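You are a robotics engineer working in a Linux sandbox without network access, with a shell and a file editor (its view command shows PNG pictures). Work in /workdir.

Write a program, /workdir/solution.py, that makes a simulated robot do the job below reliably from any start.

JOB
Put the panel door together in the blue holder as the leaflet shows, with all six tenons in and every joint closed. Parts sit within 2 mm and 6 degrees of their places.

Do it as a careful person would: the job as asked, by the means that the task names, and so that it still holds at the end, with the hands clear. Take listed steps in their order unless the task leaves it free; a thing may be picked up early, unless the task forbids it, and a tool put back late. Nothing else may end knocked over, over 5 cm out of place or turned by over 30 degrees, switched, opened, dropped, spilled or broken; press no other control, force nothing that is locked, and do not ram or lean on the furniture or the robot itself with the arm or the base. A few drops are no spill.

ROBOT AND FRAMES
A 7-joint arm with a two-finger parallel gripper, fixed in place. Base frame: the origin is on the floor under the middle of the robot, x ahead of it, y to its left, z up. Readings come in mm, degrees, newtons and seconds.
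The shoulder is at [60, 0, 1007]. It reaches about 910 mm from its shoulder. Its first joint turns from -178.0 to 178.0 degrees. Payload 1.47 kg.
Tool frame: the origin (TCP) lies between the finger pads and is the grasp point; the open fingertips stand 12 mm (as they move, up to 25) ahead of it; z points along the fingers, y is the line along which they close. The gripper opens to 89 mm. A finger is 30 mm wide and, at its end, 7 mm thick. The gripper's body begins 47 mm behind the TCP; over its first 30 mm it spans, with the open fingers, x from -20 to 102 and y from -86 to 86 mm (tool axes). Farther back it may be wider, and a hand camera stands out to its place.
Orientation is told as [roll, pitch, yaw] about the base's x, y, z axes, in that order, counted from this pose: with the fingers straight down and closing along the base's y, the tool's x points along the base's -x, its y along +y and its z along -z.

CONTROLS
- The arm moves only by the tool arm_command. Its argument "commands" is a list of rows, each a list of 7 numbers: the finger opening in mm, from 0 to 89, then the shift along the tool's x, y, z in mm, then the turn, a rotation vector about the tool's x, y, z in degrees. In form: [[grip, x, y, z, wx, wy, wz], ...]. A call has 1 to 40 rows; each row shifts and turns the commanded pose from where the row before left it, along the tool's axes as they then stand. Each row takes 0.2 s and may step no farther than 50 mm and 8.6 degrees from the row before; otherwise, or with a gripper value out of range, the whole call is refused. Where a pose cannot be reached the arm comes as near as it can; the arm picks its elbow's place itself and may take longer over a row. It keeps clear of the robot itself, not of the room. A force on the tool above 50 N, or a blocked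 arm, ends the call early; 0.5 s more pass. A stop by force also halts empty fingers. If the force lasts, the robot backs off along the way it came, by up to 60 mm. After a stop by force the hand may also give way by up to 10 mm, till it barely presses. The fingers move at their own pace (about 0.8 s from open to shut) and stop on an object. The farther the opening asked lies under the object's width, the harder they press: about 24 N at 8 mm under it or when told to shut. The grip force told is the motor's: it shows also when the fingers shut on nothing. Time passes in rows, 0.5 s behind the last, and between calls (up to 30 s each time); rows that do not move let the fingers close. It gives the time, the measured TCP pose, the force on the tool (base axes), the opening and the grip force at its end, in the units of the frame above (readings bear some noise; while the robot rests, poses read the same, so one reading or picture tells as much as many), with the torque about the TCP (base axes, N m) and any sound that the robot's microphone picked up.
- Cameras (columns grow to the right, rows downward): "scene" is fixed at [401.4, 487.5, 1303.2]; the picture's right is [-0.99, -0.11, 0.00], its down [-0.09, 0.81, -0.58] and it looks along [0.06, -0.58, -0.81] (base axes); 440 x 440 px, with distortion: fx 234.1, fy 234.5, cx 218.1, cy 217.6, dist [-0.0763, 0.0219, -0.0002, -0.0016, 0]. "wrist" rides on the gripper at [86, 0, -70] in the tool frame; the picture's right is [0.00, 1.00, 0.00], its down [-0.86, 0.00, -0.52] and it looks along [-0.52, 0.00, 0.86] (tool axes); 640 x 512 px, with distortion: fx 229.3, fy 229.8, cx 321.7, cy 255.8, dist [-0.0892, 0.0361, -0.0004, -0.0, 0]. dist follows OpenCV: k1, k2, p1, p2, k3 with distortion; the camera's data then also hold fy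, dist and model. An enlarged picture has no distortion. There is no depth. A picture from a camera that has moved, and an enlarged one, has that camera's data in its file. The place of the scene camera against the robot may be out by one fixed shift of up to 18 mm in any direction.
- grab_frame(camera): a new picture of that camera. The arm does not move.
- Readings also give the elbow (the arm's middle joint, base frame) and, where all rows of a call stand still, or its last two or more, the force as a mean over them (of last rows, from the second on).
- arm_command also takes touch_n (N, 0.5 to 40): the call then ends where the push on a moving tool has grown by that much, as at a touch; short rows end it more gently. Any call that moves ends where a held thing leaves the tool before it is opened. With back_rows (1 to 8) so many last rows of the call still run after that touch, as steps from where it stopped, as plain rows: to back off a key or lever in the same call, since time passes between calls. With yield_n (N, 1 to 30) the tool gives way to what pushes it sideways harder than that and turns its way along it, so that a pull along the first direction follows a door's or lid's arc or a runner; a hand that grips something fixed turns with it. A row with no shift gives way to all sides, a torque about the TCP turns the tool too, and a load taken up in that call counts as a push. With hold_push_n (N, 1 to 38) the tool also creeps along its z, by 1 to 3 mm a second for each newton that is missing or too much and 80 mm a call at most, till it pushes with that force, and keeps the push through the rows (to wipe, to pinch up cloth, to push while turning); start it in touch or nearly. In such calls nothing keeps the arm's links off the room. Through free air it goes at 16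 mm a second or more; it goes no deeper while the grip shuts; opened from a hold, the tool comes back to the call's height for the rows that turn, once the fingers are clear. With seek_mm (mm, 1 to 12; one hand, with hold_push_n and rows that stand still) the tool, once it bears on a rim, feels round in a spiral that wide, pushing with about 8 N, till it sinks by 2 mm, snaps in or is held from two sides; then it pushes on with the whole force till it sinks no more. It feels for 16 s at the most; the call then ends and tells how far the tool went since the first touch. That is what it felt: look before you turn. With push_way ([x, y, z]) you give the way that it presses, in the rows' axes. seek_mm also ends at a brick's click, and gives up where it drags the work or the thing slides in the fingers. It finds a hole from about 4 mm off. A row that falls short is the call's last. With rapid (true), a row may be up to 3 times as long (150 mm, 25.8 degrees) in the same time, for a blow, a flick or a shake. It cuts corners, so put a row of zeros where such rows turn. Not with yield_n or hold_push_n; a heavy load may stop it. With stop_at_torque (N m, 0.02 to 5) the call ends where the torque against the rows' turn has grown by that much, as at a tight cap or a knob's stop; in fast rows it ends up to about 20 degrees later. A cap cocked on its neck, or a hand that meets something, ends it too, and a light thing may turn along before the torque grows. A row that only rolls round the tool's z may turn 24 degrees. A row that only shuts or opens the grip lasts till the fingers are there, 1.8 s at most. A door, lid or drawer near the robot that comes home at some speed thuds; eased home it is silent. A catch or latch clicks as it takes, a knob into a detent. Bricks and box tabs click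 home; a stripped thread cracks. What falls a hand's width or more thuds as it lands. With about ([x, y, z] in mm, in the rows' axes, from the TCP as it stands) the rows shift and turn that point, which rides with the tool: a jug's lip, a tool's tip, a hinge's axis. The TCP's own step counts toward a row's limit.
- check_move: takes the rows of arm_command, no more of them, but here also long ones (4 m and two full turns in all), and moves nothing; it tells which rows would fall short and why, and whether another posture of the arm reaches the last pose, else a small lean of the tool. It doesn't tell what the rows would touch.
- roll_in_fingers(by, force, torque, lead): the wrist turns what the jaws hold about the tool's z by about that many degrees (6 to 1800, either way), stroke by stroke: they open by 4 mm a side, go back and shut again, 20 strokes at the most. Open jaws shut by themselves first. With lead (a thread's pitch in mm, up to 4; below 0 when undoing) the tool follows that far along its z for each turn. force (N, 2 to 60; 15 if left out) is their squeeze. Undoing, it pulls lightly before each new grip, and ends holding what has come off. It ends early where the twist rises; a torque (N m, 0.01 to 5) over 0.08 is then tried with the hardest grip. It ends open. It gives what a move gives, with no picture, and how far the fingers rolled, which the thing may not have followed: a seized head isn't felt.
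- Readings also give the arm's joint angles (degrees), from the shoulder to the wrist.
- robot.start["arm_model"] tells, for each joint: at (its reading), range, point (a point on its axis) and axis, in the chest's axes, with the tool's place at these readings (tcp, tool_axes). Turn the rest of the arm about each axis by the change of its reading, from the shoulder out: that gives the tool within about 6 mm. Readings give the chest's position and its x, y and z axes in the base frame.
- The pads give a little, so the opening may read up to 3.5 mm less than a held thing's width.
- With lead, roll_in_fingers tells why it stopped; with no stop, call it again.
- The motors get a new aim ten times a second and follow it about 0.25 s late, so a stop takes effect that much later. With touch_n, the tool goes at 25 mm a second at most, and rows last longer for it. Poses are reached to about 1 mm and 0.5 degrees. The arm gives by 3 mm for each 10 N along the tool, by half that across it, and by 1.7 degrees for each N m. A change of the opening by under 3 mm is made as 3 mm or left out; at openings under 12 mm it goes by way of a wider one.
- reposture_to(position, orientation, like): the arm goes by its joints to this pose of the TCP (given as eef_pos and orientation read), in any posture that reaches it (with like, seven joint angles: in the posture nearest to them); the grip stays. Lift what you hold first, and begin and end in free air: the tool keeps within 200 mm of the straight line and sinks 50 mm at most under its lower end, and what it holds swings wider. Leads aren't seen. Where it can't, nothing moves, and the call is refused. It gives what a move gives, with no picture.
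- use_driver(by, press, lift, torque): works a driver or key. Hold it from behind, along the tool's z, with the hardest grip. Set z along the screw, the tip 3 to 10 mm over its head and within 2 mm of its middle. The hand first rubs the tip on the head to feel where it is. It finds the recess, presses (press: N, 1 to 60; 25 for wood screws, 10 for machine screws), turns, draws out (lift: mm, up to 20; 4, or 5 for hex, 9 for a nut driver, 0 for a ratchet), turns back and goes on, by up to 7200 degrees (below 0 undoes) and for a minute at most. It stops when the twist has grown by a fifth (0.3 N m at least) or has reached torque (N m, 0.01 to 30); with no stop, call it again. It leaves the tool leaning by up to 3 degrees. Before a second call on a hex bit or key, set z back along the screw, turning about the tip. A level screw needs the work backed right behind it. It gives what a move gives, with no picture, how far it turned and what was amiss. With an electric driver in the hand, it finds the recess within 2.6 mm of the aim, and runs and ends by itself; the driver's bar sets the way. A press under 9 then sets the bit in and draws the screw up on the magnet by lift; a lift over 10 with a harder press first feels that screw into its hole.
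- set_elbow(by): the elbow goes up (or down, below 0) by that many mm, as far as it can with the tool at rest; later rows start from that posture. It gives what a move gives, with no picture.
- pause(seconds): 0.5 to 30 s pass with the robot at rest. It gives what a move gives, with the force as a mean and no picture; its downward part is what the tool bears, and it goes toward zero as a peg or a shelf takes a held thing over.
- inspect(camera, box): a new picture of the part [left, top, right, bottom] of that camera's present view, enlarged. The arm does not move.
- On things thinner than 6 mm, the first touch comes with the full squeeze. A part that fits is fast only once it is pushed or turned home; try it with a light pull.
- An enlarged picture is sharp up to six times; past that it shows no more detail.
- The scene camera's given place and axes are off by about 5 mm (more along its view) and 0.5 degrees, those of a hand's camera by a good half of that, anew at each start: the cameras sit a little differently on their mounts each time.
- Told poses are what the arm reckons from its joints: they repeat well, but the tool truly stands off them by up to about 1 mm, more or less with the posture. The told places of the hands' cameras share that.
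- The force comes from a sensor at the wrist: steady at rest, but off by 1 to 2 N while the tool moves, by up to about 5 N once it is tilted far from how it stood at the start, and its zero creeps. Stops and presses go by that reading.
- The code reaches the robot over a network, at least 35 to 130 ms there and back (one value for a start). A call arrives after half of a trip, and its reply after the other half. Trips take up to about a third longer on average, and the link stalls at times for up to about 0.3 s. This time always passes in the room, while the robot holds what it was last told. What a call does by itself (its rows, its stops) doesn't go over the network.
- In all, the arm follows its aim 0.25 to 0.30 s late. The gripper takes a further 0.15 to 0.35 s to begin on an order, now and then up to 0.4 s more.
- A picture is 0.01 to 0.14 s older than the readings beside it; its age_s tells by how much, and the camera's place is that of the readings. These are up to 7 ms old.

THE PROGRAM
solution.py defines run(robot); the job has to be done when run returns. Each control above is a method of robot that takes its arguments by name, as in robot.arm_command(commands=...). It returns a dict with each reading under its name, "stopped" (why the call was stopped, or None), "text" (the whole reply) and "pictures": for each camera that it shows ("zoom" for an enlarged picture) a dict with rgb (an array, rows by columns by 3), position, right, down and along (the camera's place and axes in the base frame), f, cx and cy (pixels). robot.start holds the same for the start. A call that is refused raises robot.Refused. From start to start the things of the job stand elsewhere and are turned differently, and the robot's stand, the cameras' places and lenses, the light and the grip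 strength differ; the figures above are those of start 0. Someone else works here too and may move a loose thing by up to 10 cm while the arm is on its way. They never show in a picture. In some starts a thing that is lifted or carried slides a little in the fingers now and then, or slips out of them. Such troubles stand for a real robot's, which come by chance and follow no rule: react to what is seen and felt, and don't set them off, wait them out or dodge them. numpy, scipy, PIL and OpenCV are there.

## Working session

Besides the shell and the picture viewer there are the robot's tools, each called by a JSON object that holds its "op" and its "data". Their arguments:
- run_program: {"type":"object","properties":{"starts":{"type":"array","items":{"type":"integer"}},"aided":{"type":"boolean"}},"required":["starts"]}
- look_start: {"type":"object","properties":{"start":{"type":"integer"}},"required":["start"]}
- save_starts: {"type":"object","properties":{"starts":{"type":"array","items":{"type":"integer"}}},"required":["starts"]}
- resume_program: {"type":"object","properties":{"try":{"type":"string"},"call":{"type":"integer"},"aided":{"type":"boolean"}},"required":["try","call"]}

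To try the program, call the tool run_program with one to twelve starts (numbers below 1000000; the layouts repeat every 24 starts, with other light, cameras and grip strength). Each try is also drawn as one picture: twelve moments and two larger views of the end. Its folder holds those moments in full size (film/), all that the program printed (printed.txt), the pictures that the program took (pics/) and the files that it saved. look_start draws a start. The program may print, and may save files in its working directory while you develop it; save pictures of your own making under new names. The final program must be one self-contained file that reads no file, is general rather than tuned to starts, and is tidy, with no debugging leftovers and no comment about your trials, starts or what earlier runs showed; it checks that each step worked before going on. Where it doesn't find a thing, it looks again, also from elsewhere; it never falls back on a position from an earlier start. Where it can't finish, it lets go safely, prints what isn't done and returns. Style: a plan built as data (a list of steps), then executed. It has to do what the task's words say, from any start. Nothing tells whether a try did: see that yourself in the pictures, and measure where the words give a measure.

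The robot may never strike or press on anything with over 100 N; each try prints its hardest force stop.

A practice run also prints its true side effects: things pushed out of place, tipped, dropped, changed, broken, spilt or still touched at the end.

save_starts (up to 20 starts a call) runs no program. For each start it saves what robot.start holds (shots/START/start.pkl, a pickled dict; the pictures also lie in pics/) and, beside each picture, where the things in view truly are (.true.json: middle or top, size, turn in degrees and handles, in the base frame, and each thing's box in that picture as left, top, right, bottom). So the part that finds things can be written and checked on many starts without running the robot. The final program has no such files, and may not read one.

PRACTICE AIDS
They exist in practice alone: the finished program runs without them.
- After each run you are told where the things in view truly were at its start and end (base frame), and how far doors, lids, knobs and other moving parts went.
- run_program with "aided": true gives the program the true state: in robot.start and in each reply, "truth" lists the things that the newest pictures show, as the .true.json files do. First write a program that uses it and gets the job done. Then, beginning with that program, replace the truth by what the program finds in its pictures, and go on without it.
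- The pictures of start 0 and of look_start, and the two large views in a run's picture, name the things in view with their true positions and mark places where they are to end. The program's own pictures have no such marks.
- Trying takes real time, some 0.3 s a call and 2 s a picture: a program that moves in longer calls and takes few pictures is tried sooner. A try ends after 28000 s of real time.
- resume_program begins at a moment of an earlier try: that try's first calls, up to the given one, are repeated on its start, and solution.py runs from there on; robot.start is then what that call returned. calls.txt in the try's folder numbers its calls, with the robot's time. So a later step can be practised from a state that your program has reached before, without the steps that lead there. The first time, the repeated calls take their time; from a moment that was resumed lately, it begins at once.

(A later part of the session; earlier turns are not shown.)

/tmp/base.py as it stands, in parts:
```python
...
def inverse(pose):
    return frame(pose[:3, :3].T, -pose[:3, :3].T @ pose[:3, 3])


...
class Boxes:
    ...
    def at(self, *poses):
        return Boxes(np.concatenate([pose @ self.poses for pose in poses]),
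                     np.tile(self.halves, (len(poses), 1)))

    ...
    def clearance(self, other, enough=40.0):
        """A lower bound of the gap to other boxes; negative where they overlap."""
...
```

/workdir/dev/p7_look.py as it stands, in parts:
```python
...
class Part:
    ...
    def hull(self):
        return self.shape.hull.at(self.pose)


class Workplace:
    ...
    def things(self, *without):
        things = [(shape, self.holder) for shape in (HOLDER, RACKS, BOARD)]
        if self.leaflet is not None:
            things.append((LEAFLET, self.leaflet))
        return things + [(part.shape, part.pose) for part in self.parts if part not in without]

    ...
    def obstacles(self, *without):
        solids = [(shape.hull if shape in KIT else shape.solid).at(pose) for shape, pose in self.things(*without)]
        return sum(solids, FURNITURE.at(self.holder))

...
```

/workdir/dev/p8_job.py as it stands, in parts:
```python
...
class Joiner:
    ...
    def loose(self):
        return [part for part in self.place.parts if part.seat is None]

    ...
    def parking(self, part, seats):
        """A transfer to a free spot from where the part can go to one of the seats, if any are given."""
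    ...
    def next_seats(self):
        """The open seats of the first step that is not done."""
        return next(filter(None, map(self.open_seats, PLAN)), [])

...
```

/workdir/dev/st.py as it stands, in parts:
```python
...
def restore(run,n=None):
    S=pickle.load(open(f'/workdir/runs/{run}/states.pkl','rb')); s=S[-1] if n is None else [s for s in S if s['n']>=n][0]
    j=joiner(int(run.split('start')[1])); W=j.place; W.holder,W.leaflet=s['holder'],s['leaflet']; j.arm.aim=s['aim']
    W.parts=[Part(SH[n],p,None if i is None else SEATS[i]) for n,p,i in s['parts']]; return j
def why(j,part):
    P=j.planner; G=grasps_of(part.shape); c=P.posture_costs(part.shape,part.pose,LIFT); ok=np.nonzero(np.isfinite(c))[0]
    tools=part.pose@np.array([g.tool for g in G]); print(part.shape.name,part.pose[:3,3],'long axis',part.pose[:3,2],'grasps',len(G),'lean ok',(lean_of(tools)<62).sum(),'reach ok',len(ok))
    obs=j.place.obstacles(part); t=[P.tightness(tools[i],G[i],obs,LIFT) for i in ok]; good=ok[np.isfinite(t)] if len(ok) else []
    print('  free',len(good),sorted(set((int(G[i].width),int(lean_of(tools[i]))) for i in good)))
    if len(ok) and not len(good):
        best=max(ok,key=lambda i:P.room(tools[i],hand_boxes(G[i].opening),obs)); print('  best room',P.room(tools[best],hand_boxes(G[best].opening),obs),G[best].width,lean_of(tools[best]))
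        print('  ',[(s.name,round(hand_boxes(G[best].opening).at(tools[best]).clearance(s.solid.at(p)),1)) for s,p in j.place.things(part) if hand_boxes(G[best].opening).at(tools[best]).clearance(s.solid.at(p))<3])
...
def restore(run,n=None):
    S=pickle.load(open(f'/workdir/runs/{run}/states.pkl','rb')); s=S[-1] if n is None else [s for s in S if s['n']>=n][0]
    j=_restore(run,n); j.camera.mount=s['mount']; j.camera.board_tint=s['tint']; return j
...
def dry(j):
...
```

{"op": "run_program", "data": {"starts": [92,95,96,97,98,99,100,101], "aided": true}}

```text
start 92: the program ran to its end; ended at 1088 s after 525 calls; force stops 0; side effects: dr rail was dropped, not set down; dr panel was dropped, not set down; dr rail was dropped, not set down; picture: runs/027_start92/film.png
truly, at the start (base frame, mm): door stile middle [519.0, -24.0, 769.0], turned 98.0 degrees; door stile middle [435.0, 30.0, 769.0], turned -90.0 degrees; end rail middle [561.0, 262.0, 811.0], turned 16.0 degrees; middle rail middle [794.0, 413.0, 760.0], turned -179.0 degrees; end rail middle [631.0, 266.0, 811.0], turned 116.0 degrees; loose tenon middle [420.0, 365.0, 767.0], turned -90.0 degrees; loose tenon middle [420.0, 315.0, 767.0], turned -90.0 degrees; loose tenon middle [420.0, 265.0, 767.0], turned -90.0 degrees; loose tenon middle [475.0, 365.0, 767.0], turned -90.0 degrees; loose tenon middle [475.0, 315.0, 767.0], turned -90.0 degrees; loose tenon middle [475.0, 265.0, 767.0], turned -90.0 degrees; door panel middle [482.0, -270.0, 818.0], turned -90.0 degrees; door panel middle [582.0, -270.0, 818.0], turned -90.0 degrees; door parts board middle [545.0, 30.0, 755.0], turned -90.0 degrees; door holder middle [605.0, 30.0, 763.0], turned -90.0 degrees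; door leaflet middle [839.0, -45.0, 873.0], turned -88.0 degrees
truly, at the end (base frame, mm): door stile middle [605.0, 29.0, 779.0], turned -90.0 degrees; door stile middle [606.0, 30.0, 944.0], turned -90.0 degrees; end rail middle [605.0, -121.0, 861.0], turned 90.0 degrees; middle rail middle [605.0, 29.0, 861.0], turned 90.0 degrees; end rail middle [606.0, 180.0, 861.0], turned -90.0 degrees; door panel middle [606.0, 104.0, 861.0], turned 90.0 degrees; door panel middle [606.0, -45.0, 861.0], turned -90.0 degrees; door holder middle [605.0, 30.0, 763.0], turned -90.0 degrees; door parts board middle [545.0, 30.0, 755.0], turned -90.0 degrees; door leaflet middle [839.0, -45.0, 873.0], turned -88.0 degrees
Setback: the tenon slipped out of the fingers.
Setback: the middle rail slipped out of the fingers.
Setback: the end rail slipped out of the fingers.
Setback: the panel slipped out of the fingers.
The door is put together.

start 95: the program ran to its end; ended at 888 s after 448 calls; force stops 0; side effects: none; picture: runs/027_start95/film.png
truly, at the start (base frame, mm): door stile middle [510.0, 180.0, 769.0], turned -90.0 degrees; door stile middle [435.0, 180.0, 769.0], turned -90.0 degrees; end rail middle [695.0, 235.0, 811.0], turned 69.0 degrees; middle rail middle [667.0, 549.0, 811.0], turned -90.0 degrees; end rail middle [585.0, 535.0, 811.0], turned 43.0 degrees; loose tenon middle [420.0, 515.0, 767.0], turned -90.0 degrees; loose tenon middle [420.0, 465.0, 767.0], turned -90.0 degrees; loose tenon middle [420.0, 415.0, 767.0], turned -90.0 degrees; loose tenon middle [475.0, 515.0, 767.0], turned -90.0 degrees; loose tenon middle [475.0, 465.0, 767.0], turned -90.0 degrees; loose tenon middle [475.0, 415.0, 767.0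], turned -90.0 degrees; door panel middle [482.0, -120.0, 818.0], turned -90.0 degrees; door panel middle [583.0, -120.0, 818.0], turned -90.0 degrees
truly, at the end (base frame, mm): door stile middle [605.0, 180.0, 779.0], turned -90.0 degrees; door stile middle [606.0, 180.0, 944.0], turned -90.0 degrees; end rail middle [606.0, 330.0, 861.0], turned -90.0 degrees; middle rail middle [606.0, 180.0, 861.0], turned -90.0 degrees; end rail middle [606.0, 31.0, 861.0], turned 90.0 degrees; door panel middle [606.0, 106.0, 861.0], turned 90.0 degrees; door panel middle [606.0, 255.0, 861.0], turned 90.0 degrees; door parts board middle [545.0, 180.0, 755.0], turned -90.0 degrees; door holder middle [605.0, 180.0, 763.0], turned -90.0 degrees; door leaflet middle [833.0, 262.0, 873.0], turned -92.0 degrees
Setback: the panel slipped out of the fingers.
Setback: the tenon slipped out of the fingers.
The door is put together.

start 96: the program ran to its end; ended at 1675 s after 753 calls; force stops 0; side effects: none; picture: runs/027_start96/film.png
truly, at the start (base frame, mm): door stile middle [605.0, 71.0, 769.0], turned 103.0 degrees; door stile middle [535.0, 80.0, 769.0], turned -90.0 degrees; end rail middle [783.0, 205.0, 811.0], turned -77.0 degrees; middle rail middle [733.0, 318.0, 811.0], turned -34.0 degrees; end rail middle [746.0, 457.0, 811.0], turned -11.0 degrees; loose tenon middle [520.0, 415.0, 767.0], turned -90.0 degrees; loose tenon middle [520.0, 365.0, 767.0], turned -90.0 degrees; loose tenon middle [520.0, 315.0, 767.0], turned -90.0 degrees; loose tenon middle [575.0, 415.0, 767.0], turned -90.0 degrees; loose tenon middle [575.0, 365.0, 767.0], turned -90.0 degrees; loose tenon middle [575.0, 315.0, 767.0], turned -90.0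 degrees; door panel middle [582.0, -220.0, 818.0], turned -90.0 degrees; door panel middle [682.0, -220.0, 818.0], turned -90.0 degrees; door parts board middle [645.0, 80.0, 755.0], turned -90.0 degrees; door holder middle [705.0, 80.0, 763.0], turned -90.0 degrees
truly, at the end (base frame, mm): door stile middle [705.0, 80.0, 944.0], turned -90.0 degrees; door stile middle [705.0, 80.0, 779.0], turned -90.0 degrees; end rail middle [705.0, -70.0, 861.0], turned 90.0 degrees; middle rail middle [705.0, 80.0, 861.0], turned -90.0 degrees; end rail middle [705.0, 230.0, 861.0], turned -91.0 degrees; door panel middle [705.0, 155.0, 861.0], turned -90.0 degrees; door panel middle [705.0, 4.0, 861.0], turned 90.0 degrees; door holder middle [705.0, 80.0, 763.0], turned -90.0 degrees; door parts board middle [645.0, 80.0, 755.0], turned -90.0 degrees; door leaflet middle [934.0, 26.0, 873.0], turned -90.0 degrees
Setback: the stile slipped out of the fingers.
Setback: the tenon slipped out of the fingers.
Setback: the middle rail slipped out of the fingers.
Setback: the panel slipped out of the fingers.
Setback: the panel is not where it was.
Setback: the panel has been moved.
Setback: the panel did not stay in place.
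The door is put together.

start 97: the program ran to its end; ended at 961 s after 455 calls; force stops 0; side effects: none; picture: runs/027_start97/film.png
truly, at the start (base frame, mm): door stile middle [610.0, 80.0, 769.0], turned -90.0 degrees; door stile middle [535.0, 80.0, 769.0], turned -90.0 degrees; end rail middle [644.0, 448.0, 811.0], turned -19.0 degrees; middle rail middle [750.0, 438.0, 811.0], turned -78.0 degrees; end rail middle [870.0, 351.0, 793.0], turned -5.0 degrees; loose tenon middle [520.0, 415.0, 767.0], turned -90.0 degrees; loose tenon middle [520.0, 365.0, 767.0], turned -90.0 degrees; loose tenon middle [520.0, 315.0, 767.0], turned -90.0 degrees; loose tenon middle [575.0, 415.0, 767.0], turned -90.0 degrees; loose tenon middle [575.0, 365.0, 767.0], turned -90.0 degrees; loose tenon middle [575.0, 315.0, 767.0], turned -90.0 degrees; door panel middle [582.0, -220.0, 818.0], turned -90.0 degrees; door panel middle [682.0, -220.0, 818.0], turned -90.0 degrees; door parts board middle [645.0, 80.0, 755.0], turned -90.0 degrees; door holder middle [705.0, 80.0, 763.0], turned -90.0 degrees
truly, at the end (base frame, mm): door stile middle [705.0, 80.0, 779.0], turned -90.0 degrees; door stile middle [705.0, 80.0, 944.0], turned -90.0 degrees; end rail middle [706.0, 230.0, 861.0], turned -90.0 degrees; middle rail middle [705.0, 81.0, 861.0], turned -91.0 degrees; end rail middle [705.0, -69.0, 861.0], turned 90.0 degrees; door panel middle [705.0, 6.0, 861.0], turned -90.0 degrees; door panel middle [706.0, 156.0, 861.0], turned -90.0 degrees; door parts board middle [645.0, 80.0, 755.0], turned -90.0 degrees; door holder middle [705.0, 80.0, 763.0], turned -90.0 degrees
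Setback: the panel slipped out of the fingers.
The door is put together.

start 98: the program ran to its end; ended at 1718 s after 752 calls; force stops 0; side effects: none; picture: runs/027_start98/film.png
truly, at the start (base frame, mm): door stile middle [440.0, -65.0, 769.0], turned -90.0 degrees; door stile middle [385.0, -20.0, 769.0], turned -90.0 degrees; end rail middle [638.0, 6.0, 811.0], turned 88.0 degrees; middle rail middle [645.0, 218.0, 811.0], turned 13.0 degrees; end rail middle [531.0, 336.0, 811.0], turned -112.0 degrees; loose tenon middle [370.0, 315.0, 767.0], turned -90.0 degrees; loose tenon middle [370.0, 265.0, 767.0], turned -90.0 degrees; loose tenon middle [370.0, 215.0, 767.0], turned -90.0 degrees; loose tenon middle [425.0, 315.0, 767.0], turned -90.0 degrees; loose tenon middle [425.0, 265.0, 767.0], turned -90.0 degrees; loose tenon middle [425.0, 215.0, 767.0], turned -90.0 degrees; door panel middle [432.0, -320.0, 818.0], turned -90.0 degrees; door panel middle [532.0, -320.0, 818.0], turned -90.0 degrees
truly, at the end (base frame, mm): door stile middle [486.0, -17.0, 759.0], turned -91.0 degrees; door stile middle [555.0, -20.0, 779.0], turned 90.0 degrees; end rail middle [556.0, -170.0, 861.0], turned 90.0 degrees; middle rail middle [555.0, -20.0, 861.0], turned -90.0 degrees; end rail middle [555.0, 129.0, 861.0], turned -90.0 degrees; loose tenon middle [556.0, -19.0, 924.0], turned 90.0 degrees; loose tenon middle [555.0, 130.0, 924.0], turned -90.0 degrees; loose tenon middle [556.0, -170.0, 924.0], turned -90.0 degrees; door panel middle [556.0, -94.0, 861.0], turned -90.0 degrees; door panel middle [555.0, 55.0, 861.0], turned 90.0 degrees
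Setback: the stile slipped out of the fingers.
Setback: there is no room for a close look.
Setback: there is no room for a close look.
Setback: the panel slipped out of the fingers.
Setback: the panel slipped out of the fingers.
Setback: the tenon slipped out of the fingers.
Setback: no stile can be taken as it lies.
Setback: no stile can be taken as it lies.
Setback: no stile can be taken as it lies.
Setback: no stile can be taken as it lies.
Setback: no stile can be taken as it lies.
Setback: no stile can be taken as it lies.
Setback: no stile can be taken as it lies.
Setback: no stile can be taken as it lies.
Not done: upper stile onto the tenons.
Not done: closing the joints.

start 99: the program ran to its end; ended at 1141 s after 521 calls; force stops 0; side effects: dr rail on the floor; picture: runs/027_start99/film.png
truly, at the start (base frame, mm): door stile middle [510.0, 30.0, 769.0], turned -90.0 degrees; door stile middle [435.0, 30.0, 769.0], turned -90.0 degrees; end rail middle [561.0, 450.0, 802.0], turned 127.0 degrees; middle rail middle [724.0, 386.0, 802.0], turned -87.0 degrees; end rail middle [670.0, 417.0, 811.0], turned 75.0 degrees; loose tenon middle [420.0, 365.0, 767.0], turned -90.0 degrees; loose tenon middle [420.0, 315.0, 767.0], turned -90.0 degrees; loose tenon middle [420.0, 265.0, 767.0], turned -90.0 degrees; loose tenon middle [475.0, 365.0, 767.0], turned -90.0 degrees; loose tenon middle [475.0, 315.0, 767.0], turned -90.0 degrees; loose tenon middle [475.0, 265.0, 767.0], turned -90.0 degrees; door panel middle [482.0, -270.0, 818.0], turned -90.0 degrees; door panel middle [582.0, -270.0, 818.0], turned -90.0 degrees
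truly, at the end (base frame, mm): door stile middle [605.0, 30.0, 779.0], turned 90.0 degrees; door stile middle [435.0, 30.0, 769.0], turned -90.0 degrees; middle rail middle [701.0, 438.0, 757.0], turned -161.0 degrees; end rail middle [606.0, -120.0, 861.0], turned 90.0 degrees; loose tenon middle [420.0, 265.0, 767.0], turned -90.0 degrees; loose tenon middle [560.0, 266.0, 767.0], turned -90.0 degrees; loose tenon middle [605.0, 180.0, 799.0], turned -90.0 degrees; loose tenon middle [475.0, 265.0, 767.0], turned -90.0 degrees; door panel middle [482.0, -270.0, 818.0], turned -90.0 degrees; door panel middle [582.0, -270.0, 818.0], turned -90.0 degrees
Setback: the stile slipped out of the fingers.
Setback: the tenon slipped out of the fingers.
Setback: the middle rail slipped out of the fingers.
Setback: the end rail slipped out of the fingers.
Setback: no middle rail can be taken as it lies.
Setback: no middle rail can be taken as it lies.
Setback: no middle rail can be taken as it lies.
Setback: no middle rail can be taken as it lies.
Setback: no middle rail can be taken as it lies.
Setback: no middle rail can be taken as it lies.
Setback: no middle rail can be taken as it lies.
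Not done: three rails onto the tenons, grooves inward.
Not done: two panels down the grooves.
Not done: three tenons into the rails.
Not done: upper stile onto the tenons.
Not done: closing the joints.

start 100: the program ran to its end; ended at 2115 s after 878 calls; force stops 0; side effects: none; picture: runs/027_start100/film.png
truly, at the start (base frame, mm): door stile middle [467.0, 220.0, 769.0], turned -96.0 degrees; door stile middle [385.0, 180.0, 769.0], turned -90.0 degrees; end rail middle [338.0, 372.0, 811.0], turned 19.0 degrees; middle rail middle [639.0, 432.0, 811.0], turned -15.0 degrees; end rail middle [530.0, 401.0, 811.0], turned 65.0 degrees; loose tenon middle [370.0, 515.0, 767.0], turned -90.0 degrees; loose tenon middle [370.0, 465.0, 767.0], turned -90.0 degrees; loose tenon middle [370.0, 415.0, 767.0], turned -90.0 degrees; loose tenon middle [425.0, 515.0, 767.0], turned -90.0 degrees; loose tenon middle [425.0, 465.0, 767.0], turned -90.0 degrees; loose tenon middle [425.0, 415.0, 767.0], turned -90.0 degrees; door panel middle [432.0, -120.0, 818.0], turned -90.0 degrees; door panel middle [532.0, -120.0, 818.0], turned -90.0 degrees; door parts board middle [495.0, 180.0, 755.0], turned -90.0 degrees; door holder middle [555.0, 180.0, 763.0], turned -90.0 degrees; door leaflet middle [796.0, 249.0, 873.0], turned -92.0 degrees
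truly, at the end (base frame, mm): door stile middle [556.0, 180.0, 779.0], turned -90.0 degrees; door stile middle [556.0, 180.0, 944.0], turned -90.0 degrees; end rail middle [555.0, 330.0, 861.0], turned -90.0 degrees; middle rail middle [556.0, 180.0, 861.0], turned 90.0 degrees; end rail middle [556.0, 30.0, 861.0], turned 90.0 degrees; door panel middle [556.0, 254.0, 861.0], turned 90.0 degrees; door panel middle [556.0, 104.0, 861.0], turned 90.0 degrees; door leaflet middle [796.0, 249.0, 873.0], turned -92.0 degrees
Setback: the arm was stopped on its way (stopped in row 4: the held thing left the tool; the commanded pose is now the measured one).
Setback: the end rail slipped out of the fingers.
Setback: the end rail slipped out of the fingers.
Setback: the panel slipped out of the fingers.
Setback: the panel slipped out of the fingers.
Setback: the panel is not where it was.
Setback: the stile slipped out of the fingers.
Setback: no tenon is in sight.
Setback: no tenon is in sight.
Setback: no tenon is in sight.
Setback: no tenon is in sight.
Setback: no tenon is in sight.
Setback: no tenon is in sight.
Setback: no tenon is in sight.
Setback: no tenon is in sight.
Not done: three tenons into the rails.
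Not done: closing the joints.

start 101: the program ran to its end; ended at 1120 s after 540 calls; force stops 0; side effects: none; picture: runs/027_start101/film.png
truly, at the start (base frame, mm): door stile middle [510.0, 80.0, 769.0], turned -90.0 degrees; door stile middle [435.0, 80.0, 769.0], turned -90.0 degrees; end rail middle [550.0, 325.0, 811.0], turned -175.0 degrees; middle rail middle [797.0, 430.0, 750.0], turned 104.0 degrees; end rail middle [699.0, 316.0, 811.0], turned -175.0 degrees; loose tenon middle [420.0, 415.0, 767.0], turned -90.0 degrees; loose tenon middle [420.0, 365.0, 767.0], turned -90.0 degrees; loose tenon middle [420.0, 315.0, 767.0], turned -90.0 degrees; loose tenon middle [475.0, 415.0, 767.0], turned -90.0 degrees; loose tenon middle [475.0, 365.0, 767.0], turned -90.0 degrees; loose tenon middle [475.0, 315.0, 767.0], turned -90.0 degrees; door panel middle [482.0, -220.0, 818.0], turned -90.0 degrees; door panel middle [582.0, -220.0, 818.0], turned -90.0 degrees; door parts board middle [545.0, 80.0, 755.0], turned -90.0 degrees; door holder middle [605.0, 80.0, 763.0], turned -90.0 degrees
truly, at the end (base frame, mm): door stile middle [605.0, 80.0, 779.0], turned -90.0 degrees; door stile middle [606.0, 80.0, 944.0], turned -90.0 degrees; end rail middle [606.0, -70.0, 861.0], turned 90.0 degrees; middle rail middle [605.0, 80.0, 861.0], turned -90.0 degrees; end rail middle [605.0, 230.0, 861.0], turned -89.0 degrees; door panel middle [605.0, 154.0, 861.0], turned 90.0 degrees; door panel middle [606.0, 5.0, 861.0], turned 90.0 degrees; door holder middle [605.0, 80.0, 763.0], turned -90.0 degrees; door parts board middle [545.0, 80.0, 755.0], turned -90.0 degrees
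Setback: the stile slipped out of the fingers.
Setback: the middle rail slipped out of the fingers.
Setback: the middle rail slipped out of the fingers.
Setback: the panel slipped out of the fingers.
The door is put together.
```

```bash
cd /workdir/dev; grep -E "FIT|PARK|SCOOP|PUSH|RISE|DROP|SETBACK|STOCK|TRUTH|fill" ../runs/027_start100/log.txt | cut -c1-210 | tail -62
```

```text
469   998 TRUTH door panel [556. 254. 985.] {'yaw': 90.0, 'tilt': 180}
470   999 TRUTH door panel [556. 254. 982.] {'yaw': 90.0, 'tilt': 180}
471  1000 TRUTH door panel [556. 254. 979.] {'yaw': 90.0, 'tilt': 180}
472  1009 TRUTH door panel [556. 254. 861.] {'yaw': 90.0, 'tilt': 180}
479  1020 FIT tenon@[370.6 414.1 766.3] yaw-90 tilt0.0 -> [150.    0.  164.5] w8 lean 0/0 cost 1.6 [ 0.31  0.   12.88]
490  1042 TRUTH loose tenon [370. 415. 802.] {'yaw': -90.0, 'tilt': 1}
491  1047 TRUTH loose tenon [557.  30. 982.] {'yaw': -90.0, 'tilt': 1}
493  1050 TRUTH loose tenon [557.  30. 946.] {'yaw': -90.0, 'tilt': 0}
495  1053 TRUTH loose tenon [555.  30. 938.] {'yaw': -90.0, 'tilt': 1}
497  1056 TRUTH loose tenon [555.  30. 929.] {'yaw': -90.0, 'tilt': 1}
498  1057 TRUTH loose tenon [556.  30. 924.] {'yaw': -90.0, 'tilt': 0}
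500  1059 FIT tenon@[425.8 464.2 766.2] yaw-90 tilt0.0 -> [  0.    0.  164.5] w8 lean 0/0 cost 1.6 [ 0.31  0.   12.88]
511  1077 TRUTH loose tenon [425. 465. 802.] {'yaw': -90.0, 'tilt': 1}
512  1082 TRUTH loose tenon [555. 179. 983.] {'yaw': -90.0, 'tilt': 1}
514  1085 TRUTH loose tenon [556. 179. 945.] {'yaw': -90.0, 'tilt': 0}
515  1086 TRUTH loose tenon [555. 179. 938.] {'yaw': -90.0, 'tilt': 0}
516  1088 TRUTH loose tenon [556. 179. 934.] {'yaw': -90.0, 'tilt': 0}
517  1089 TRUTH loose tenon [556. 179. 929.] {'yaw': -90.0, 'tilt': 0}
518  1090 TRUTH loose tenon [556. 179. 924.] {'yaw': -90.0, 'tilt': 0}
520  1092 FIT tenon@[426.  414.2 766.3] yaw-90 tilt0.0 -> [-150.     0.   164.5] w8 lean 0/0 cost 1.3 [ 0.  0. 12.]
531  1108 TRUTH loose tenon [425. 415. 802.] {'yaw': -90.0, 'tilt': 0}
532  1111 TRUTH loose tenon [555. 329. 981.] {'yaw': -90.0, 'tilt': 0}
534  1114 TRUTH loose tenon [555. 329. 945.] {'yaw': -90.0, 'tilt': 0}
535  1116 TRUTH loose tenon [555. 330. 938.] {'yaw': -90.0, 'tilt': 0}
537  1119 TRUTH loose tenon [554. 329. 929.] {'yaw': -90.0, 'tilt': 0}
538  1120 TRUTH loose tenon [555. 329. 924.] {'yaw': -89.0, 'tilt': 0}
540  1122 FIT stile@[385.9 180.  768.8] yaw90 tilt180.0 -> [  0.   0. 185.] w20 lean 0/0 cost 0.6 [ 0.  0. -6.]
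555  1148 TRUTH door stile [385. 180. 804.] {'yaw': -90.0, 'tilt': 180}
556  1150 TRUTH door stile [ 556.  180. 1001.] {'yaw': -90.0, 'tilt': 180}
556  1150 DROP stile row 9 of 10 [ 555.95  179.02 1001.11]
557  1151 TRUTH door stile [556. 180. 944.] {'yaw': -90.0, 'tilt': 180}
560  1155 SETBACK the stile slipped out of the fingers
572  1173   fill stile [555. 179. 779.] 0.25
572  1173   fill tenon [556.  29. 923.] -0.84
572  1173   fill tenon [556. 179. 923.] -0.88
572  1173   fill tenon [555. 329. 923.] -0.83
592  1237 STOCK [555.88 180.16 758.74] True ['stile@[556.1 180.  944.6] yaw-90 tilt180.0'] 10
592  1237 SETBACK no tenon is in sight
604  1284   fill stile [555. 179. 779.] 0.26
604  1284   fill middle rail [556. 180. 861.] 0.27
632  1344 STOCK [555.88 180.16 758.74] True [] 10
632  1344 SETBACK no tenon is in sight
644  1390   fill stile [555. 179. 779.] 0.22
672  1464 STOCK [555.88 180.16 758.74] True [] 10
672  1464 SETBACK no tenon is in sight
684  1510   fill stile [555. 179. 779.] 0.26
684  1510   fill middle rail [556. 180. 861.] 0.27
712  1589 STOCK [555.88 180.16 758.74] True [] 10
712  1589 SETBACK no tenon is in sight
725  1637   fill stile [555. 179. 779.] 0.25
725  1637   fill middle rail [556. 180. 861.] 0.25
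757  1722 STOCK [555.88 180.16 758.74] True [] 10
757  1722 SETBACK no tenon is in sight
769  1769   fill stile [555. 179. 779.] 0.22
797  1838 STOCK [555.88 180.16 758.74] True [] 10
797  1838 SETBACK no tenon is in sight
809  1885   fill stile [555. 179. 779.] 0.24
837  1960 STOCK [555.88 180.16 758.74] True [] 10
837  1960 SETBACK no tenon is in sight
849  2006   fill stile [555. 179. 779.] 0.22
877  2082 STOCK [555.88 180.16 758.74] True [] 10
877  2082 SETBACK no tenon is in sight
```

View /workdir/runs/027_start100/film.png

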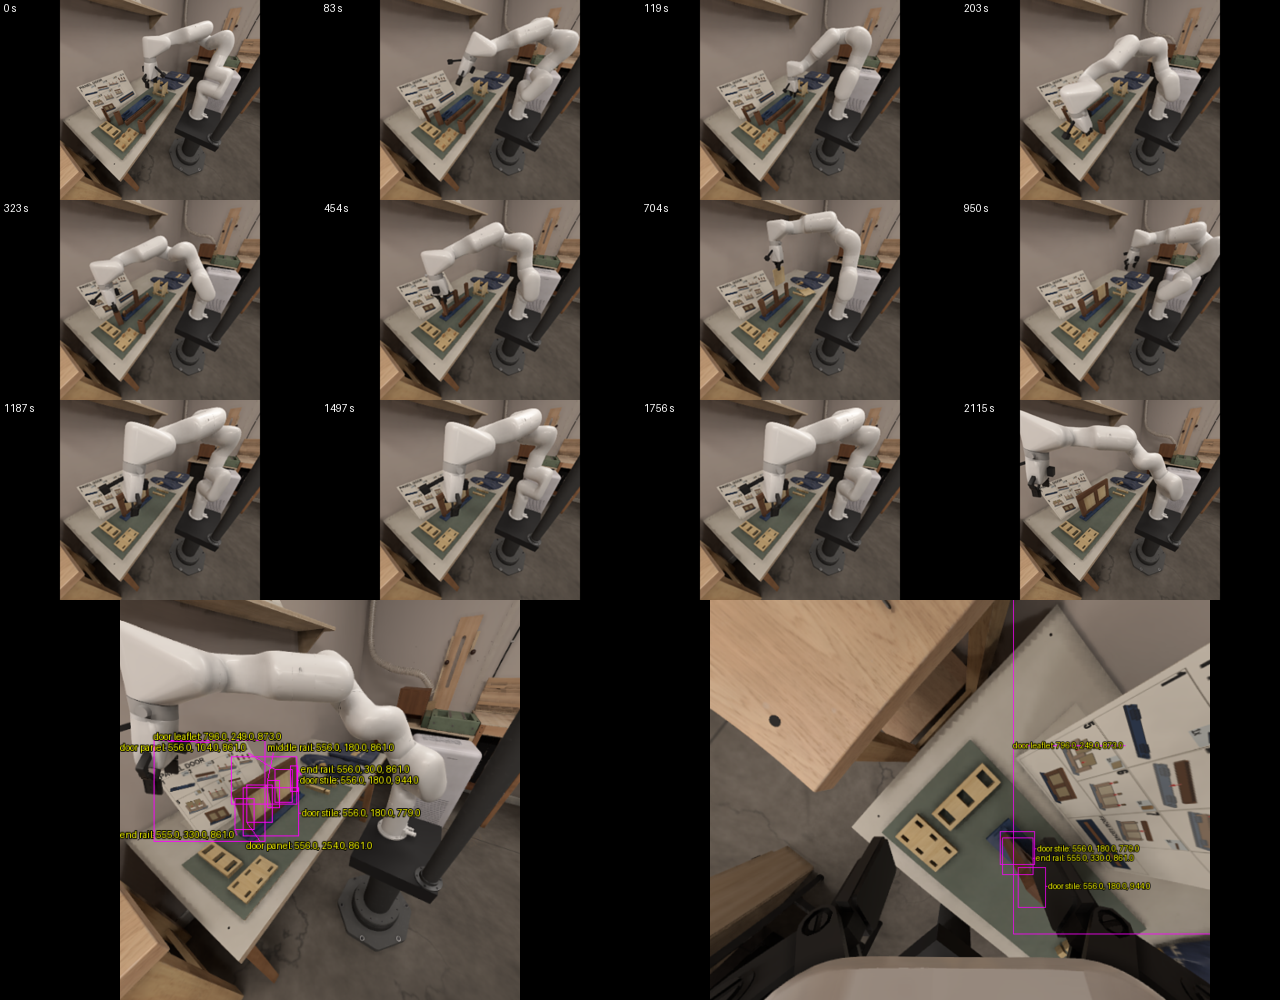

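```bash
cd /workdir/dev; grep -E "FIT|PARK|SCOOP|PUSH|RISE|DROP|SETBACK|STOCK|TRUTH" ../runs/027_start98/log.txt | cut -c1-250 | head -24; echo ...;  grep -E "FIT|PARK|SCOOP|PUSH|RISE|DROP|SETBACK|STOCK" ../runs/027_start98/log.txt | cut -c1-250 | tail -42 | head -30
```

```text
000     0 RISE [  41.  -12.    2.  110.    0.   82. -136.] [ 361.  290. 1086.] 0
042    99 STOCK [555.66 -19.76 758.36] True ['panel@[ 532.2 -320.2  818.2] yaw-90 tilt1.9', 'panel@[ 432.3 -320.1  818.6] yaw-90 tilt2.1', 'stile@[440.2 -64.7 768.6] yaw91 tilt1.3', 'stile@[385.6 -20.  768.4] yaw90 tilt180.0', 'end rail@[532.  336.2 
042    99 FIT stile@[440.2 -64.7 768.6] yaw91 tilt1.3 -> [ 0.  0. 20.] w20 lean 1/0 cost 1.1 [-0.  0.  6.]
057   132 TRUTH door stile [440. -65. 803.] {'yaw': -90.0, 'tilt': 0}
058   134 TRUTH door stile [556. -20. 836.] {'yaw': -90.0, 'tilt': 0}
058   134 DROP stile row 11 of 7 [555.96 -19.39 835.68]
059   136 TRUTH door stile [486. -20. 759.] {'yaw': -91.0, 'tilt': 90}
062   139 SETBACK the stile slipped out of the fingers
080   186 STOCK [555.66 -19.76 758.36] True ['panel@[ 532.2 -320.2  818.2] yaw-90 tilt1.9', 'panel@[ 432.3 -320.1  818.6] yaw-90 tilt2.1', 'stile@[385.6 -20.  768.4] yaw90 tilt180.0', 'end rail@[532.  336.2 810.9] yaw-111 tilt0.0', 'end rail@[638.7  
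080   186 PARK stile@[385.6 -20.  768.4] yaw90 tilt180.0 -> [ 355.92 -259.98  918.36] w20 lean 45/45 cost 3.2
083   197 RISE [-101.  -24.  147.  120.  -19.   74.  145.] [386. 194. 832.] 0
094   230 TRUTH door stile [385. -20. 804.] {'yaw': -90.0, 'tilt': 180}
095   236 TRUTH door stile [ 356. -261.  972.] {'yaw': -124.0, 'tilt': 90}
097   238 TRUTH door stile [ 356. -262.  936.] {'yaw': -122.0, 'tilt': 90}
098   240 TRUTH door stile [ 356. -261.  928.] {'yaw': -123.0, 'tilt': 90}
100   243 TRUTH door stile [ 356. -262.  919.] {'yaw': -123.0, 'tilt': 90}
111   261 FIT stile@[ 355.9 -258.6  918.4] yaw108 tilt90.0 -> [ 0.  0. 20.] w20 lean 45/45 cost 3.4 [11.01  0.    8.38]
113   266 SETBACK there is no room for a close look
125   286 STOCK [555.66 -19.76 758.36] True ['panel@[ 532.2 -320.2  818.2] yaw-90 tilt1.9', 'panel@[ 432.3 -320.1  818.6] yaw-90 tilt2.1', 'end rail@[532.  336.2 810.9] yaw-111 tilt0.0', 'end rail@[638.7   6.  810.9] yaw88 tilt180.0', 'middle rail@[6
125   286 FIT stile@[ 355.9 -258.6  918.4] yaw108 tilt90.0 -> [ 0.  0. 20.] w20 lean 45/45 cost 3.4 [11.01  0.    8.38]
127   307 SETBACK there is no room for a close look
130   314 RISE [  94.   20. -144.  123.   15.   60.  -12.] [ 386. -320. 1058.] 0
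180   429 STOCK [555.66 -19.76 758.36] True ['panel@[ 532.4 -320.3  817.5] yaw-90 tilt1.9', 'panel@[ 432.4 -320.4  818.3] yaw-90 tilt2.2', 'stile@[ 356.3 -261.9  918.4] yaw169 tilt90.0', 'stile@[486.5 -19.7 758.4] yaw89 tilt90.0', 'end rail@[532.  33
180   429 FIT stile@[ 356.3 -261.9  918.4] yaw169 tilt90.0 -> [ 0.  0. 20.] w20 lean 60/30 cost 2.9 [6.27 0.   7.86]
...
130   314 RISE [  94.   20. -144.  123.   15.   60.  -12.] [ 386. -320. 1058.] 0
180   429 STOCK [555.66 -19.76 758.36] True ['panel@[ 532.4 -320.3  817.5] yaw-90 tilt1.9', 'panel@[ 432.4 -320.4  818.3] yaw-90 tilt2.2', 'stile@[ 356.3 -261.9  918.4] yaw169 tilt90.0', 'stile@[486.5 -19.7 758.4] yaw89 tilt90.0', 'end rail@[532.  33
180   429 FIT stile@[ 356.3 -261.9  918.4] yaw169 tilt90.0 -> [ 0.  0. 20.] w20 lean 60/30 cost 2.9 [6.27 0.   7.86]
204   476 FIT tenon@[370.4 314.2 766.6] yaw-90 tilt0.0 -> [ 0.   0.  39.5] w8 lean 0/0 cost 1.1 [ 0.6   0.   10.82]
224   526 FIT tenon@[425.7 314.5 766. ] yaw-90 tilt0.0 -> [-150.     0.    39.5] w8 lean 0/0 cost 0.5 [ 0.  0. 12.]
247   568 FIT tenon@[370.6 264.4 766.9] yaw-90 tilt0.0 -> [150.    0.   39.5] w8 lean 0/0 cost 0.5 [ 0.  0. 12.]
268   613 FIT end rail@[638.6   6.  810.9] yaw88 tilt0.0 -> [150.    0.  102.5] w20 lean 0/0 cost 0.3 [-0.  0. 48.]
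288   644 FIT end rail@[532.  336.2 810.9] yaw-111 tilt0.0 -> [-150.     0.   102.5] w20 lean 0/0 cost 0.3 [-0.  0. 48.]
308   679 FIT middle rail@[646.  218.2 810.9] yaw-167 tilt180.0 -> [  0.    0.  102.5] w20 lean 0/0 cost 0.3 [  0.   0. -48.]
330   727 FIT panel@[ 432.4 -320.4  818.3] yaw-90 tilt2.2 -> [-75.    0.  101.5] w6 lean 2/0 cost 0.3 [ 0.  0. 54.]
344   760 DROP panel row 10 of 32 [ 477.66 -259.21 1016.02]
348   765 SETBACK the panel slipped out of the fingers
381   878 STOCK [555.66 -19.76 758.36] True ['panel@[ 532.4 -320.3  817.5] yaw-90 tilt1.9', 'stile@[486.5 -19.7 758.4] yaw89 tilt90.0', 'panel@[ 483.1 -133.2  780.4] yaw-3 tilt91.0'] 13
381   878 FIT panel@[ 532.4 -320.3  817.5] yaw-90 tilt1.9 -> [-75.    0.  101.5] w6 lean 2/0 cost 0.3 [ 0.  0. 54.]
415   947 SCOOP panel@[ 483.1 -133.2  780.4] yaw-3 tilt91.0 contact [25.  0. 61.] open 38.5 lean 45 -> [ 432.99 -319.9   817.36]
431   996 DROP panel row 8 of 18 [ 446.51 -181.04  876.7 ]
435  1002 SETBACK the panel slipped out of the fingers
459  1075 STOCK [555.66 -19.76 758.36] True ['stile@[486.5 -19.7 758.4] yaw89 tilt90.0', 'panel@[ 392.  -255.9  767.9] yaw143 tilt89.7'] 13
459  1075 SCOOP panel@[ 392.  -255.9  767.9] yaw143 tilt89.7 contact [-50.   0. -25.] open 39.7 lean 31 -> [ 432.99 -319.9   809.36]
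503  1154 FIT panel@[ 434.2 -322.1  810.2] yaw68 tilt90.0 -> [ 75.    0.  101.5] w6 lean 60/30 cost 2.8 [-2.55  0.   50.02]
533  1204 FIT tenon@[425.7 264.6 766.4] yaw-90 tilt0.0 -> [  0.    0.  164.5] w8 lean 0/0 cost 1.7 [ 0.31  0.   12.88]
545  1234 DROP tenon row 9 of 32 [456.53 229.13 964.01]
549  1240 SETBACK the tenon slipped out of the fingers
581  1308 STOCK [555.66 -19.76 758.36] True ['stile@[486.5 -19.7 758.4] yaw89 tilt90.0', 'tenon@[374.8 109.3 758.4] yaw153 tilt90.0'] 13
581  1308 FIT tenon@[374.8 109.3 758.4] yaw153 tilt90.0 -> [-150.     0.   164.5] w8 lean 30/60 cost 10.2 [-5.91  0.   11.1 ]
603  1360 FIT tenon@[370.5 214.3 767.1] yaw-90 tilt0.0 -> [  0.    0.  164.5] w8 lean 0/0 cost 1.7 [ 0.31  0.   12.88]
625  1404 FIT tenon@[425.6 214.3 766.8] yaw-90 tilt0.0 -> [150.    0.  164.5] w8 lean 0/0 cost 1.2 [ 0.6   0.   10.82]
645  1443 SETBACK no stile can be taken as it lies
657  1464 STOCK [555.66 -19.76 758.36] True ['stile@[486.5 -19.7 758.4] yaw89 tilt90.0'] 13
657  1464 SETBACK no stile can be taken as it lies
```

```bash
cd /workdir/dev; grep -E "FIT|PARK|SCOOP|PUSH|RISE|DROP|SETBACK|STOCK|TRUTH.*rail" ../runs/027_start99/log.txt | cut -c1-330 | tail -32 | head -24
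```

```text
217   465 TRUTH middle rail [724. 353. 863.] {'yaw': -87.0, 'tilt': 0}
217   465 DROP middle rail row 2 of 15 [723.54 354.42 862.12]
218   466 TRUTH middle rail [701. 438. 757.] {'yaw': -161.0, 'tilt': 97}
221   470 SETBACK the middle rail slipped out of the fingers
241   518 STOCK [606.36  30.5  758.56] True ['panel@[ 582.7 -269.8  817.6] yaw-90 tilt2.1', 'panel@[ 482.6 -270.2  817.6] yaw-90 tilt2.3', 'stile@[436.2  30.5 768.6] yaw-90 tilt180.0', 'end rail@[671.5 417.6 811.1] yaw75 tilt180.0', 'end rail@[562.4 450.5 802.1] yaw126 tilt180.0', 'middle rail@[701.4 438.8 758.3] yaw-161 tilt95.
241   518 FIT end rail@[671.5 417.6 811.1] yaw75 tilt180.0 -> [150.    0.  102.5] w20 lean 15/15 cost 0.6 [ -1.32   0.   -48.36]
252   544 TRUTH end rail [664. 412. 873.] {'yaw': 83.0, 'tilt': 0}
253   548 TRUTH end rail [ 607. -121.  919.] {'yaw': 90.0, 'tilt': 0}
255   552 TRUTH end rail [ 606. -121.  881.] {'yaw': 90.0, 'tilt': 0}
258   556 TRUTH end rail [ 605. -120.  875.] {'yaw': 90.0, 'tilt': 0}
260   559 TRUTH end rail [ 606. -121.  862.] {'yaw': 90.0, 'tilt': 0}
263   563 FIT end rail@[562.4 450.5 802.1] yaw126 tilt180.0 -> [-150.     0.   102.5] w20 lean 0/0 cost 0.3 [  0.   0. -48.]
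274   585 TRUTH end rail [561. 449. 837.] {'yaw': 127.0, 'tilt': 0}
275   586 TRUTH end rail [566. 436. 860.] {'yaw': 134.0, 'tilt': 0}
275   586 DROP end rail row 2 of 23 [564.83 436.91 859.68]
276   588 TRUTH end rail [677. 471. 142.] {'yaw': -159.0, 'tilt': 101}
277   589 TRUTH end rail [596. 520.  10.] {'yaw': -113.0, 'tilt': 90}
279   591 SETBACK the end rail slipped out of the fingers
307   654 STOCK [606.36  30.5  758.56] True ['panel@[ 582.7 -269.8  817.6] yaw-90 tilt2.1', 'panel@[ 482.6 -270.2  817.6] yaw-90 tilt2.3', 'stile@[436.2  30.5 768.6] yaw-90 tilt180.0', 'middle rail@[701.4 438.8 758.3] yaw-161 tilt95.7'] 12
307   654 SETBACK no middle rail can be taken as it lies
335   720 STOCK [606.36  30.5  758.56] True ['panel@[ 582.7 -269.8  817.6] yaw-90 tilt2.1', 'panel@[ 482.6 -270.2  817.6] yaw-90 tilt2.3', 'stile@[436.2  30.5 768.6] yaw-90 tilt180.0', 'middle rail@[701.4 438.8 758.3] yaw-161 tilt95.7'] 12
335   720 SETBACK no middle rail can be taken as it lies
385   835 STOCK [606.36  30.5  758.56] True ['panel@[ 583.1 -269.8  817. ] yaw-90 tilt2.0', 'panel@[ 482.8 -270.1  817. ] yaw-90 tilt2.3', 'stile@[436.1  31.  768.6] yaw90 tilt180.0', 'middle rail@[700.6 439.6 759. ] yaw-160 tilt85.2', 'tenon@[561.  266.8 767.2] yaw90 tilt180.0'] 12
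385   835 SETBACK no middle rail can be taken as it lies
```

```bash
cd /workdir/dev; export PYTHONPATH=.:$PYTHONPATH; grep STOCK ../runs/027_start98/log.txt | sed -n 2p; cat > /tmp/x.py <<'E'
from st import *
for run,n,name in (('027_start98',645,'stile'),('027_start99',307,'middle rail')):
    j=restore(run,n); p=[p for p in j.loose() if p.shape.name==name][0]
    print(run, (inverse(j.place.holder)@p.pose).round(2)); why(j,p); dry(j)
    obs=j.place.obstacles(p)
    print([(s.name,round(p.hull.clearance(s.solid.at(q),200),1)) for s,q in j.place.things(p) if p.hull.clearance(s.solid.at(q),200)<100])
    print('park',j.parking(p,()), j.parking(p,j.next_seats()))
E
python /tmp/x.py; python ov.py 027_start99 2>&1 | tail -3; cat ov.py | head -30
```

```text
080   186 STOCK [555.66 -19.76 758.36] True ['panel@[ 532.2 -320.2  818.2] yaw-90 tilt1.9', 'panel@[ 432.3 -320.1  818.6] yaw-90 tilt2.1', 'stile@[385.6 -20.  768.4] yaw90 tilt180.0', 'end rail@[532.  336.2 810.9] yaw-111 tilt0.0', 'end rail@[638.7   6.  810.9] yaw88 tilt180.0', 'middle rail@[646.  218.2 810.9] yaw-166 tilt0.0', 'stile@[486.5 -19.8 758.4] yaw89 tilt90.0'] 13
027_start98 [[ -1.     0.     0.01  -0.12]
 [  0.01  -0.     1.   -69.11]
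 [  0.     1.     0.     0.  ]
 [  0.     0.     0.     1.  ]]
stile [486.55 -19.72 758.37] long axis [ 1.   -0.01  0.  ] grasps 1372 lean ok 282 reach ok 120
  free 0 []
  best room -1.6057716780091695 40.0 0.0014808299644904158
   [('holder', np.float64(-1.6)), ('panel', np.float64(-1.6))]
   no stile can be taken as it lies 2s
[('holder', np.float64(6.6)), ('racks', np.float64(44.3)), ('parts board', np.float64(0.0)), ('stile', np.float64(37.3)), ('tenon', np.float64(44.2)), ('tenon', np.float64(43.2)), ('tenon', np.float64(46.4)), ('end rail', np.float64(40.5)), ('end rail', np.float64(36.9)), ('middle rail', np.float64(38.0)), ('panel', np.float64(44.9)), ('panel', np.float64(46.0))]
park None None
027_start99 [[   0.33   -0.1    -0.94 -408.27]
 [  -0.94   -0.01   -0.33   95.37]
 [   0.02    0.99   -0.1    -0.22]
 [   0.      0.      0.      1.  ]]
middle rail [701.42 438.84 758.34] long axis [-0.33  0.94 -0.1 ] grasps 3212 lean ok 522 reach ok 0
  free 0 []
   no middle rail can be taken as it lies 2s
[('racks', np.float64(13.8)), ('parts board', np.float64(1.4))]
park None None
99:  sti [056 DROP]~ sti. ten. ten. ten [157 DROP]*~ ten. mid [217 DROP]~ end. end [275 DROP]**~<307 no middle rail can be >!!!!!! real 1966 cpu 377
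import sys,re,glob
for d in sys.argv[1:]:
    out=[]; last=None
    for l in open(f'/workdir/runs/{d}/log.txt'):
        n=l[:3]
        if ' FIT ' in l or ' PARK ' in l:
            nm=re.search(r'(FIT|PARK) (\w+)',l); out.append(' %s%s'%('P' if nm[1]=='PARK' else '',nm[2][:3]))
        elif ' enters ' in l: out.append('.' if 'True' in l else 'x')
        elif ' DROP ' in l: out.append(f' [{n} DROP]')
        elif ' SCOOP ' in l: out.append(f' [{n} SCOOP]')
        elif ' DRAG ' in l: out.append(f' [{n} DRAG]')
        elif 'slipped out' in l or 'was stopped on its' in l and 'left the' in l or 'had to be dragged' in l: out.append('~')
        elif ' wiggle ' in l: out.append('w')
        elif ' PRESS ' in l: out.append('p')
        elif 'SETBACK' in l:
            t=l.split('SETBACK ')[1].strip().replace('the ','')[:22]
            out.append('!' if t==last else f'<{n} {t}>'); last=t
        elif 'SOUND' in l: out.append('*')
        elif 'END' in l: out.append(' '+l.split('END')[1].strip())
        elif 'Traceback' in l: out.append(' CRASH')
    print(d.split('start')[1]+':',''.join(out))
```

```bash
cd /workdir/dev; python ov.py 027_start{92,95,96,97,98,99,100,101}; grep -E "FIT|PARK|SCOOP|PUSH|RISE|DROP|SETBACK|STOCK|TRUTH.*panel" ../runs/027_start96/log.txt | cut -c1-260 | awk '/DROP panel/{f=1} f' | head -40
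```

```text
92:  sti. ten [081 DROP]~ ten. ten. ten. mid [175 DROP]*~ mid. end. end [264 DROP]*~ end. pan [325 DROP]*~ pan.p pan.p ten. ten. ten. sti.p real 1997 cpu 243
95:  sti. ten. ten. ten. mid. end. end. pan.p pan [243 DROP]*~ pan.p ten. ten [336 DROP]*~ ten. ten. sti.p real 1868 cpu 225
96:  sti [058 DROP]~ Psti. sti. ten. ten. ten [192 DROP]~ ten. end. Pend. mid [296 DROP]~ mid. end. pan [375 DROP]~ pan<417 panel is not where it > panxx.p [477 SCOOP]<481 panel has been moved> [505 SCOOP].<535 panel did not stay in > panxx. Pten. ten. ten. ten. Psti. sti.p real 2667 cpu 393
97:  stiw. ten. ten. ten. mid. Pend. end. end. pan.p pan [267 DROP]~ [295 SCOOP]. pan.p ten. ten. ten. sti.p real 2038 cpu 229
98:  sti [058 DROP]~ Psti. sti<113 there is no room for a> sti! sti. ten. ten. ten. end. end. mid. pan [344 DROP]*~ pan.p [415 SCOOP] [431 DROP]*~ [459 SCOOP]xwwwxwww. pan. ten [545 DROP]*~ ten. ten. ten.<645 no stile can be taken >!!!!!!! real 2838 cpu 566
99:  sti [056 DROP]~ sti. ten. ten. ten [157 DROP]*~ ten. mid [217 DROP]~ end. end [275 DROP]**~<307 no middle rail can be >!!!!!! real 1966 cpu 377
100:  sti. ten. ten. ten. mid. end~~ end. end [228 DROP]~ end. pan [289 DROP]*~ pan.p [356 SCOOP] [369 DROP]~ [397 SCOOP]. pan<429 panel is not where it > pan.p ten. ten. ten. sti [556 DROP]~<592 no tenon is in sight>!!!!!!! real 3451 cpu 943
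101:  sti [058 DROP]~ ten. ten. ten. Pmid [150 DROP]*~ Pmid. end. end. mid [252 DROP]*~ mid. pan [310 DROP]*~ pan.p [375 SCOOP]. pan.p ten. ten. ten. sti.p real 2184 cpu 281
375   804 DROP panel row 5 of 30 [ 582.82 -183.24  901.69]
376   805 TRUTH door panel [ 635. -199.  813.] {'yaw': -91.0, 'tilt': 53}
376   805 TRUTH door panel [ 690. -220.  818.] {'yaw': -90.0, 'tilt': 5}
379   809 SETBACK the panel slipped out of the fingers
407   876 STOCK [705.71  81.32 758.48] True ['panel@[ 683.2 -219.4  817.9] yaw-90 tilt2.0', 'stile@[623.2  76.8 764.8] yaw105 tilt88.6', 'tenon@[661.2 115.1 762.9] yaw90 tilt123.7', 'panel@[ 636.  -198.6  812.8] yaw-91 tilt127.4'] 13
407   876 FIT panel@[ 683.2 -219.4  817.9] yaw-90 tilt2.0 -> [ 75.    0.  101.5] w6 lean 45/45 cost 3.7 [14.83  0.   58.06]
417   901 SETBACK the panel is not where it was
433   935 STOCK [705.71  81.32 758.48] True ['stile@[623.2  76.8 764.8] yaw105 tilt88.6', 'tenon@[661.2 115.1 762.9] yaw90 tilt123.7', 'panel@[ 636.  -198.6  812.8] yaw-91 tilt127.4', 'panel@[ 690.2 -219.6  818.3] yaw-90 tilt4.7'] 13
433   935 FIT panel@[ 690.2 -219.6  818.3] yaw-90 tilt4.7 -> [ 75.    0.  101.5] w6 lean 45/45 cost 3.5 [14.83  0.   58.06]
446   969 TRUTH door panel [ 651. -192.  774.] {'yaw': -96.0, 'tilt': 90}
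446   969 TRUTH door panel [ 690. -222.  978.] {'yaw': -90.0, 'tilt': 5}
447   976 TRUTH door panel [ 692.    5. 1032.] {'yaw': 90.0, 'tilt': 2}
450   979 TRUTH door panel [705.   7. 997.] {'yaw': 90.0, 'tilt': 2}
454   984 TRUTH door panel [704.   5. 991.] {'yaw': 90.0, 'tilt': 2}
456   987 TRUTH door panel [ 699.    6. 1014.] {'yaw': 90.0, 'tilt': 2}
465   997 TRUTH door panel [704.   4. 997.] {'yaw': 90.0, 'tilt': 2}
470  1011 TRUTH door panel [705.   4. 863.] {'yaw': 90.0, 'tilt': 2}
476  1023 TRUTH door panel [707.   5. 861.] {'yaw': 90.0, 'tilt': 1}
477  1024 SCOOP panel@[ 636.  -198.6  812.8] yaw-91 tilt127.4 contact [-50.   0.  25.] open 21.3 lean 59 -> [ 583.8  -219.13  809.48]
481  1031 SETBACK the panel has been moved
505  1107 STOCK [705.71  81.32 758.48] True ['stile@[623.2  76.8 764.8] yaw105 tilt88.6', 'tenon@[661.2 115.1 762.9] yaw90 tilt123.7', 'panel@[ 652.1 -191.1  775. ] yaw84 tilt89.8'] 13
505  1107 SCOOP panel@[ 652.1 -191.1  775. ] yaw84 tilt89.8 contact [-25.   0.  58.] open 34.8 lean 50 -> [ 583.8  -219.13  817.48]
508  1116 RISE [ 100.  -28. -134.  152.  -16.  -34. -113.] [ 523. -202.  833.] 0
517  1150 TRUTH door panel [ 687. -195.  856.] {'yaw': -96.0, 'tilt': 130}
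521  1150 RISE [ 109.  -25. -135.  133.  -20.  -17.  -99.] [ 623. -218.  907.] 1
522  1170 TRUTH door panel [ 687. -195. 1220.] {'yaw': -96.0, 'tilt': 130}
523  1173 TRUTH door panel [ 519.   65. 1202.] {'yaw': -172.0, 'tilt': 166}
524  1177 TRUTH door panel [ 584. -211.  884.] {'yaw': 90.0, 'tilt': 176}
527  1180 TRUTH door panel [ 583. -211.  848.] {'yaw': 90.0, 'tilt': 176}
530  1185 TRUTH door panel [ 584. -211.  842.] {'yaw': 90.0, 'tilt': 175}
531  1186 TRUTH door panel [ 584. -211.  838.] {'yaw': 90.0, 'tilt': 175}
532  1188 TRUTH door panel [ 584. -211.  823.] {'yaw': 90.0, 'tilt': 175}
533  1190 TRUTH door panel [ 587. -205.  818.] {'yaw': 90.0, 'tilt': 178}
535  1191 SETBACK the panel did not stay in place
559  1257 STOCK [705.71  81.32 758.48] True ['stile@[623.2  76.8 764.8] yaw105 tilt88.6', 'tenon@[661.2 115.1 762.9] yaw90 tilt123.7', 'panel@[ 588.9 -204.6  817.8] yaw90 tilt3.2'] 13
559  1257 FIT panel@[ 588.9 -204.6  817.8] yaw90 tilt3.2 -> [-75.    0.  101.5] w6 lean 30/30 cost 1.5 [ 2.55  0.   50.02]
572  1286 TRUTH door panel [ 591. -205.  854.] {'yaw': 90.0, 'tilt': 178}
573  1294 TRUTH door panel [ 699.  154. 1028.] {'yaw': -90.0, 'tilt': 178}
576  1297 TRUTH door panel [705. 155. 996.] {'yaw': -90.0, 'tilt': 179}
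580  1302 TRUTH door panel [705. 156. 991.] {'yaw': -90.0, 'tilt': 178}
```

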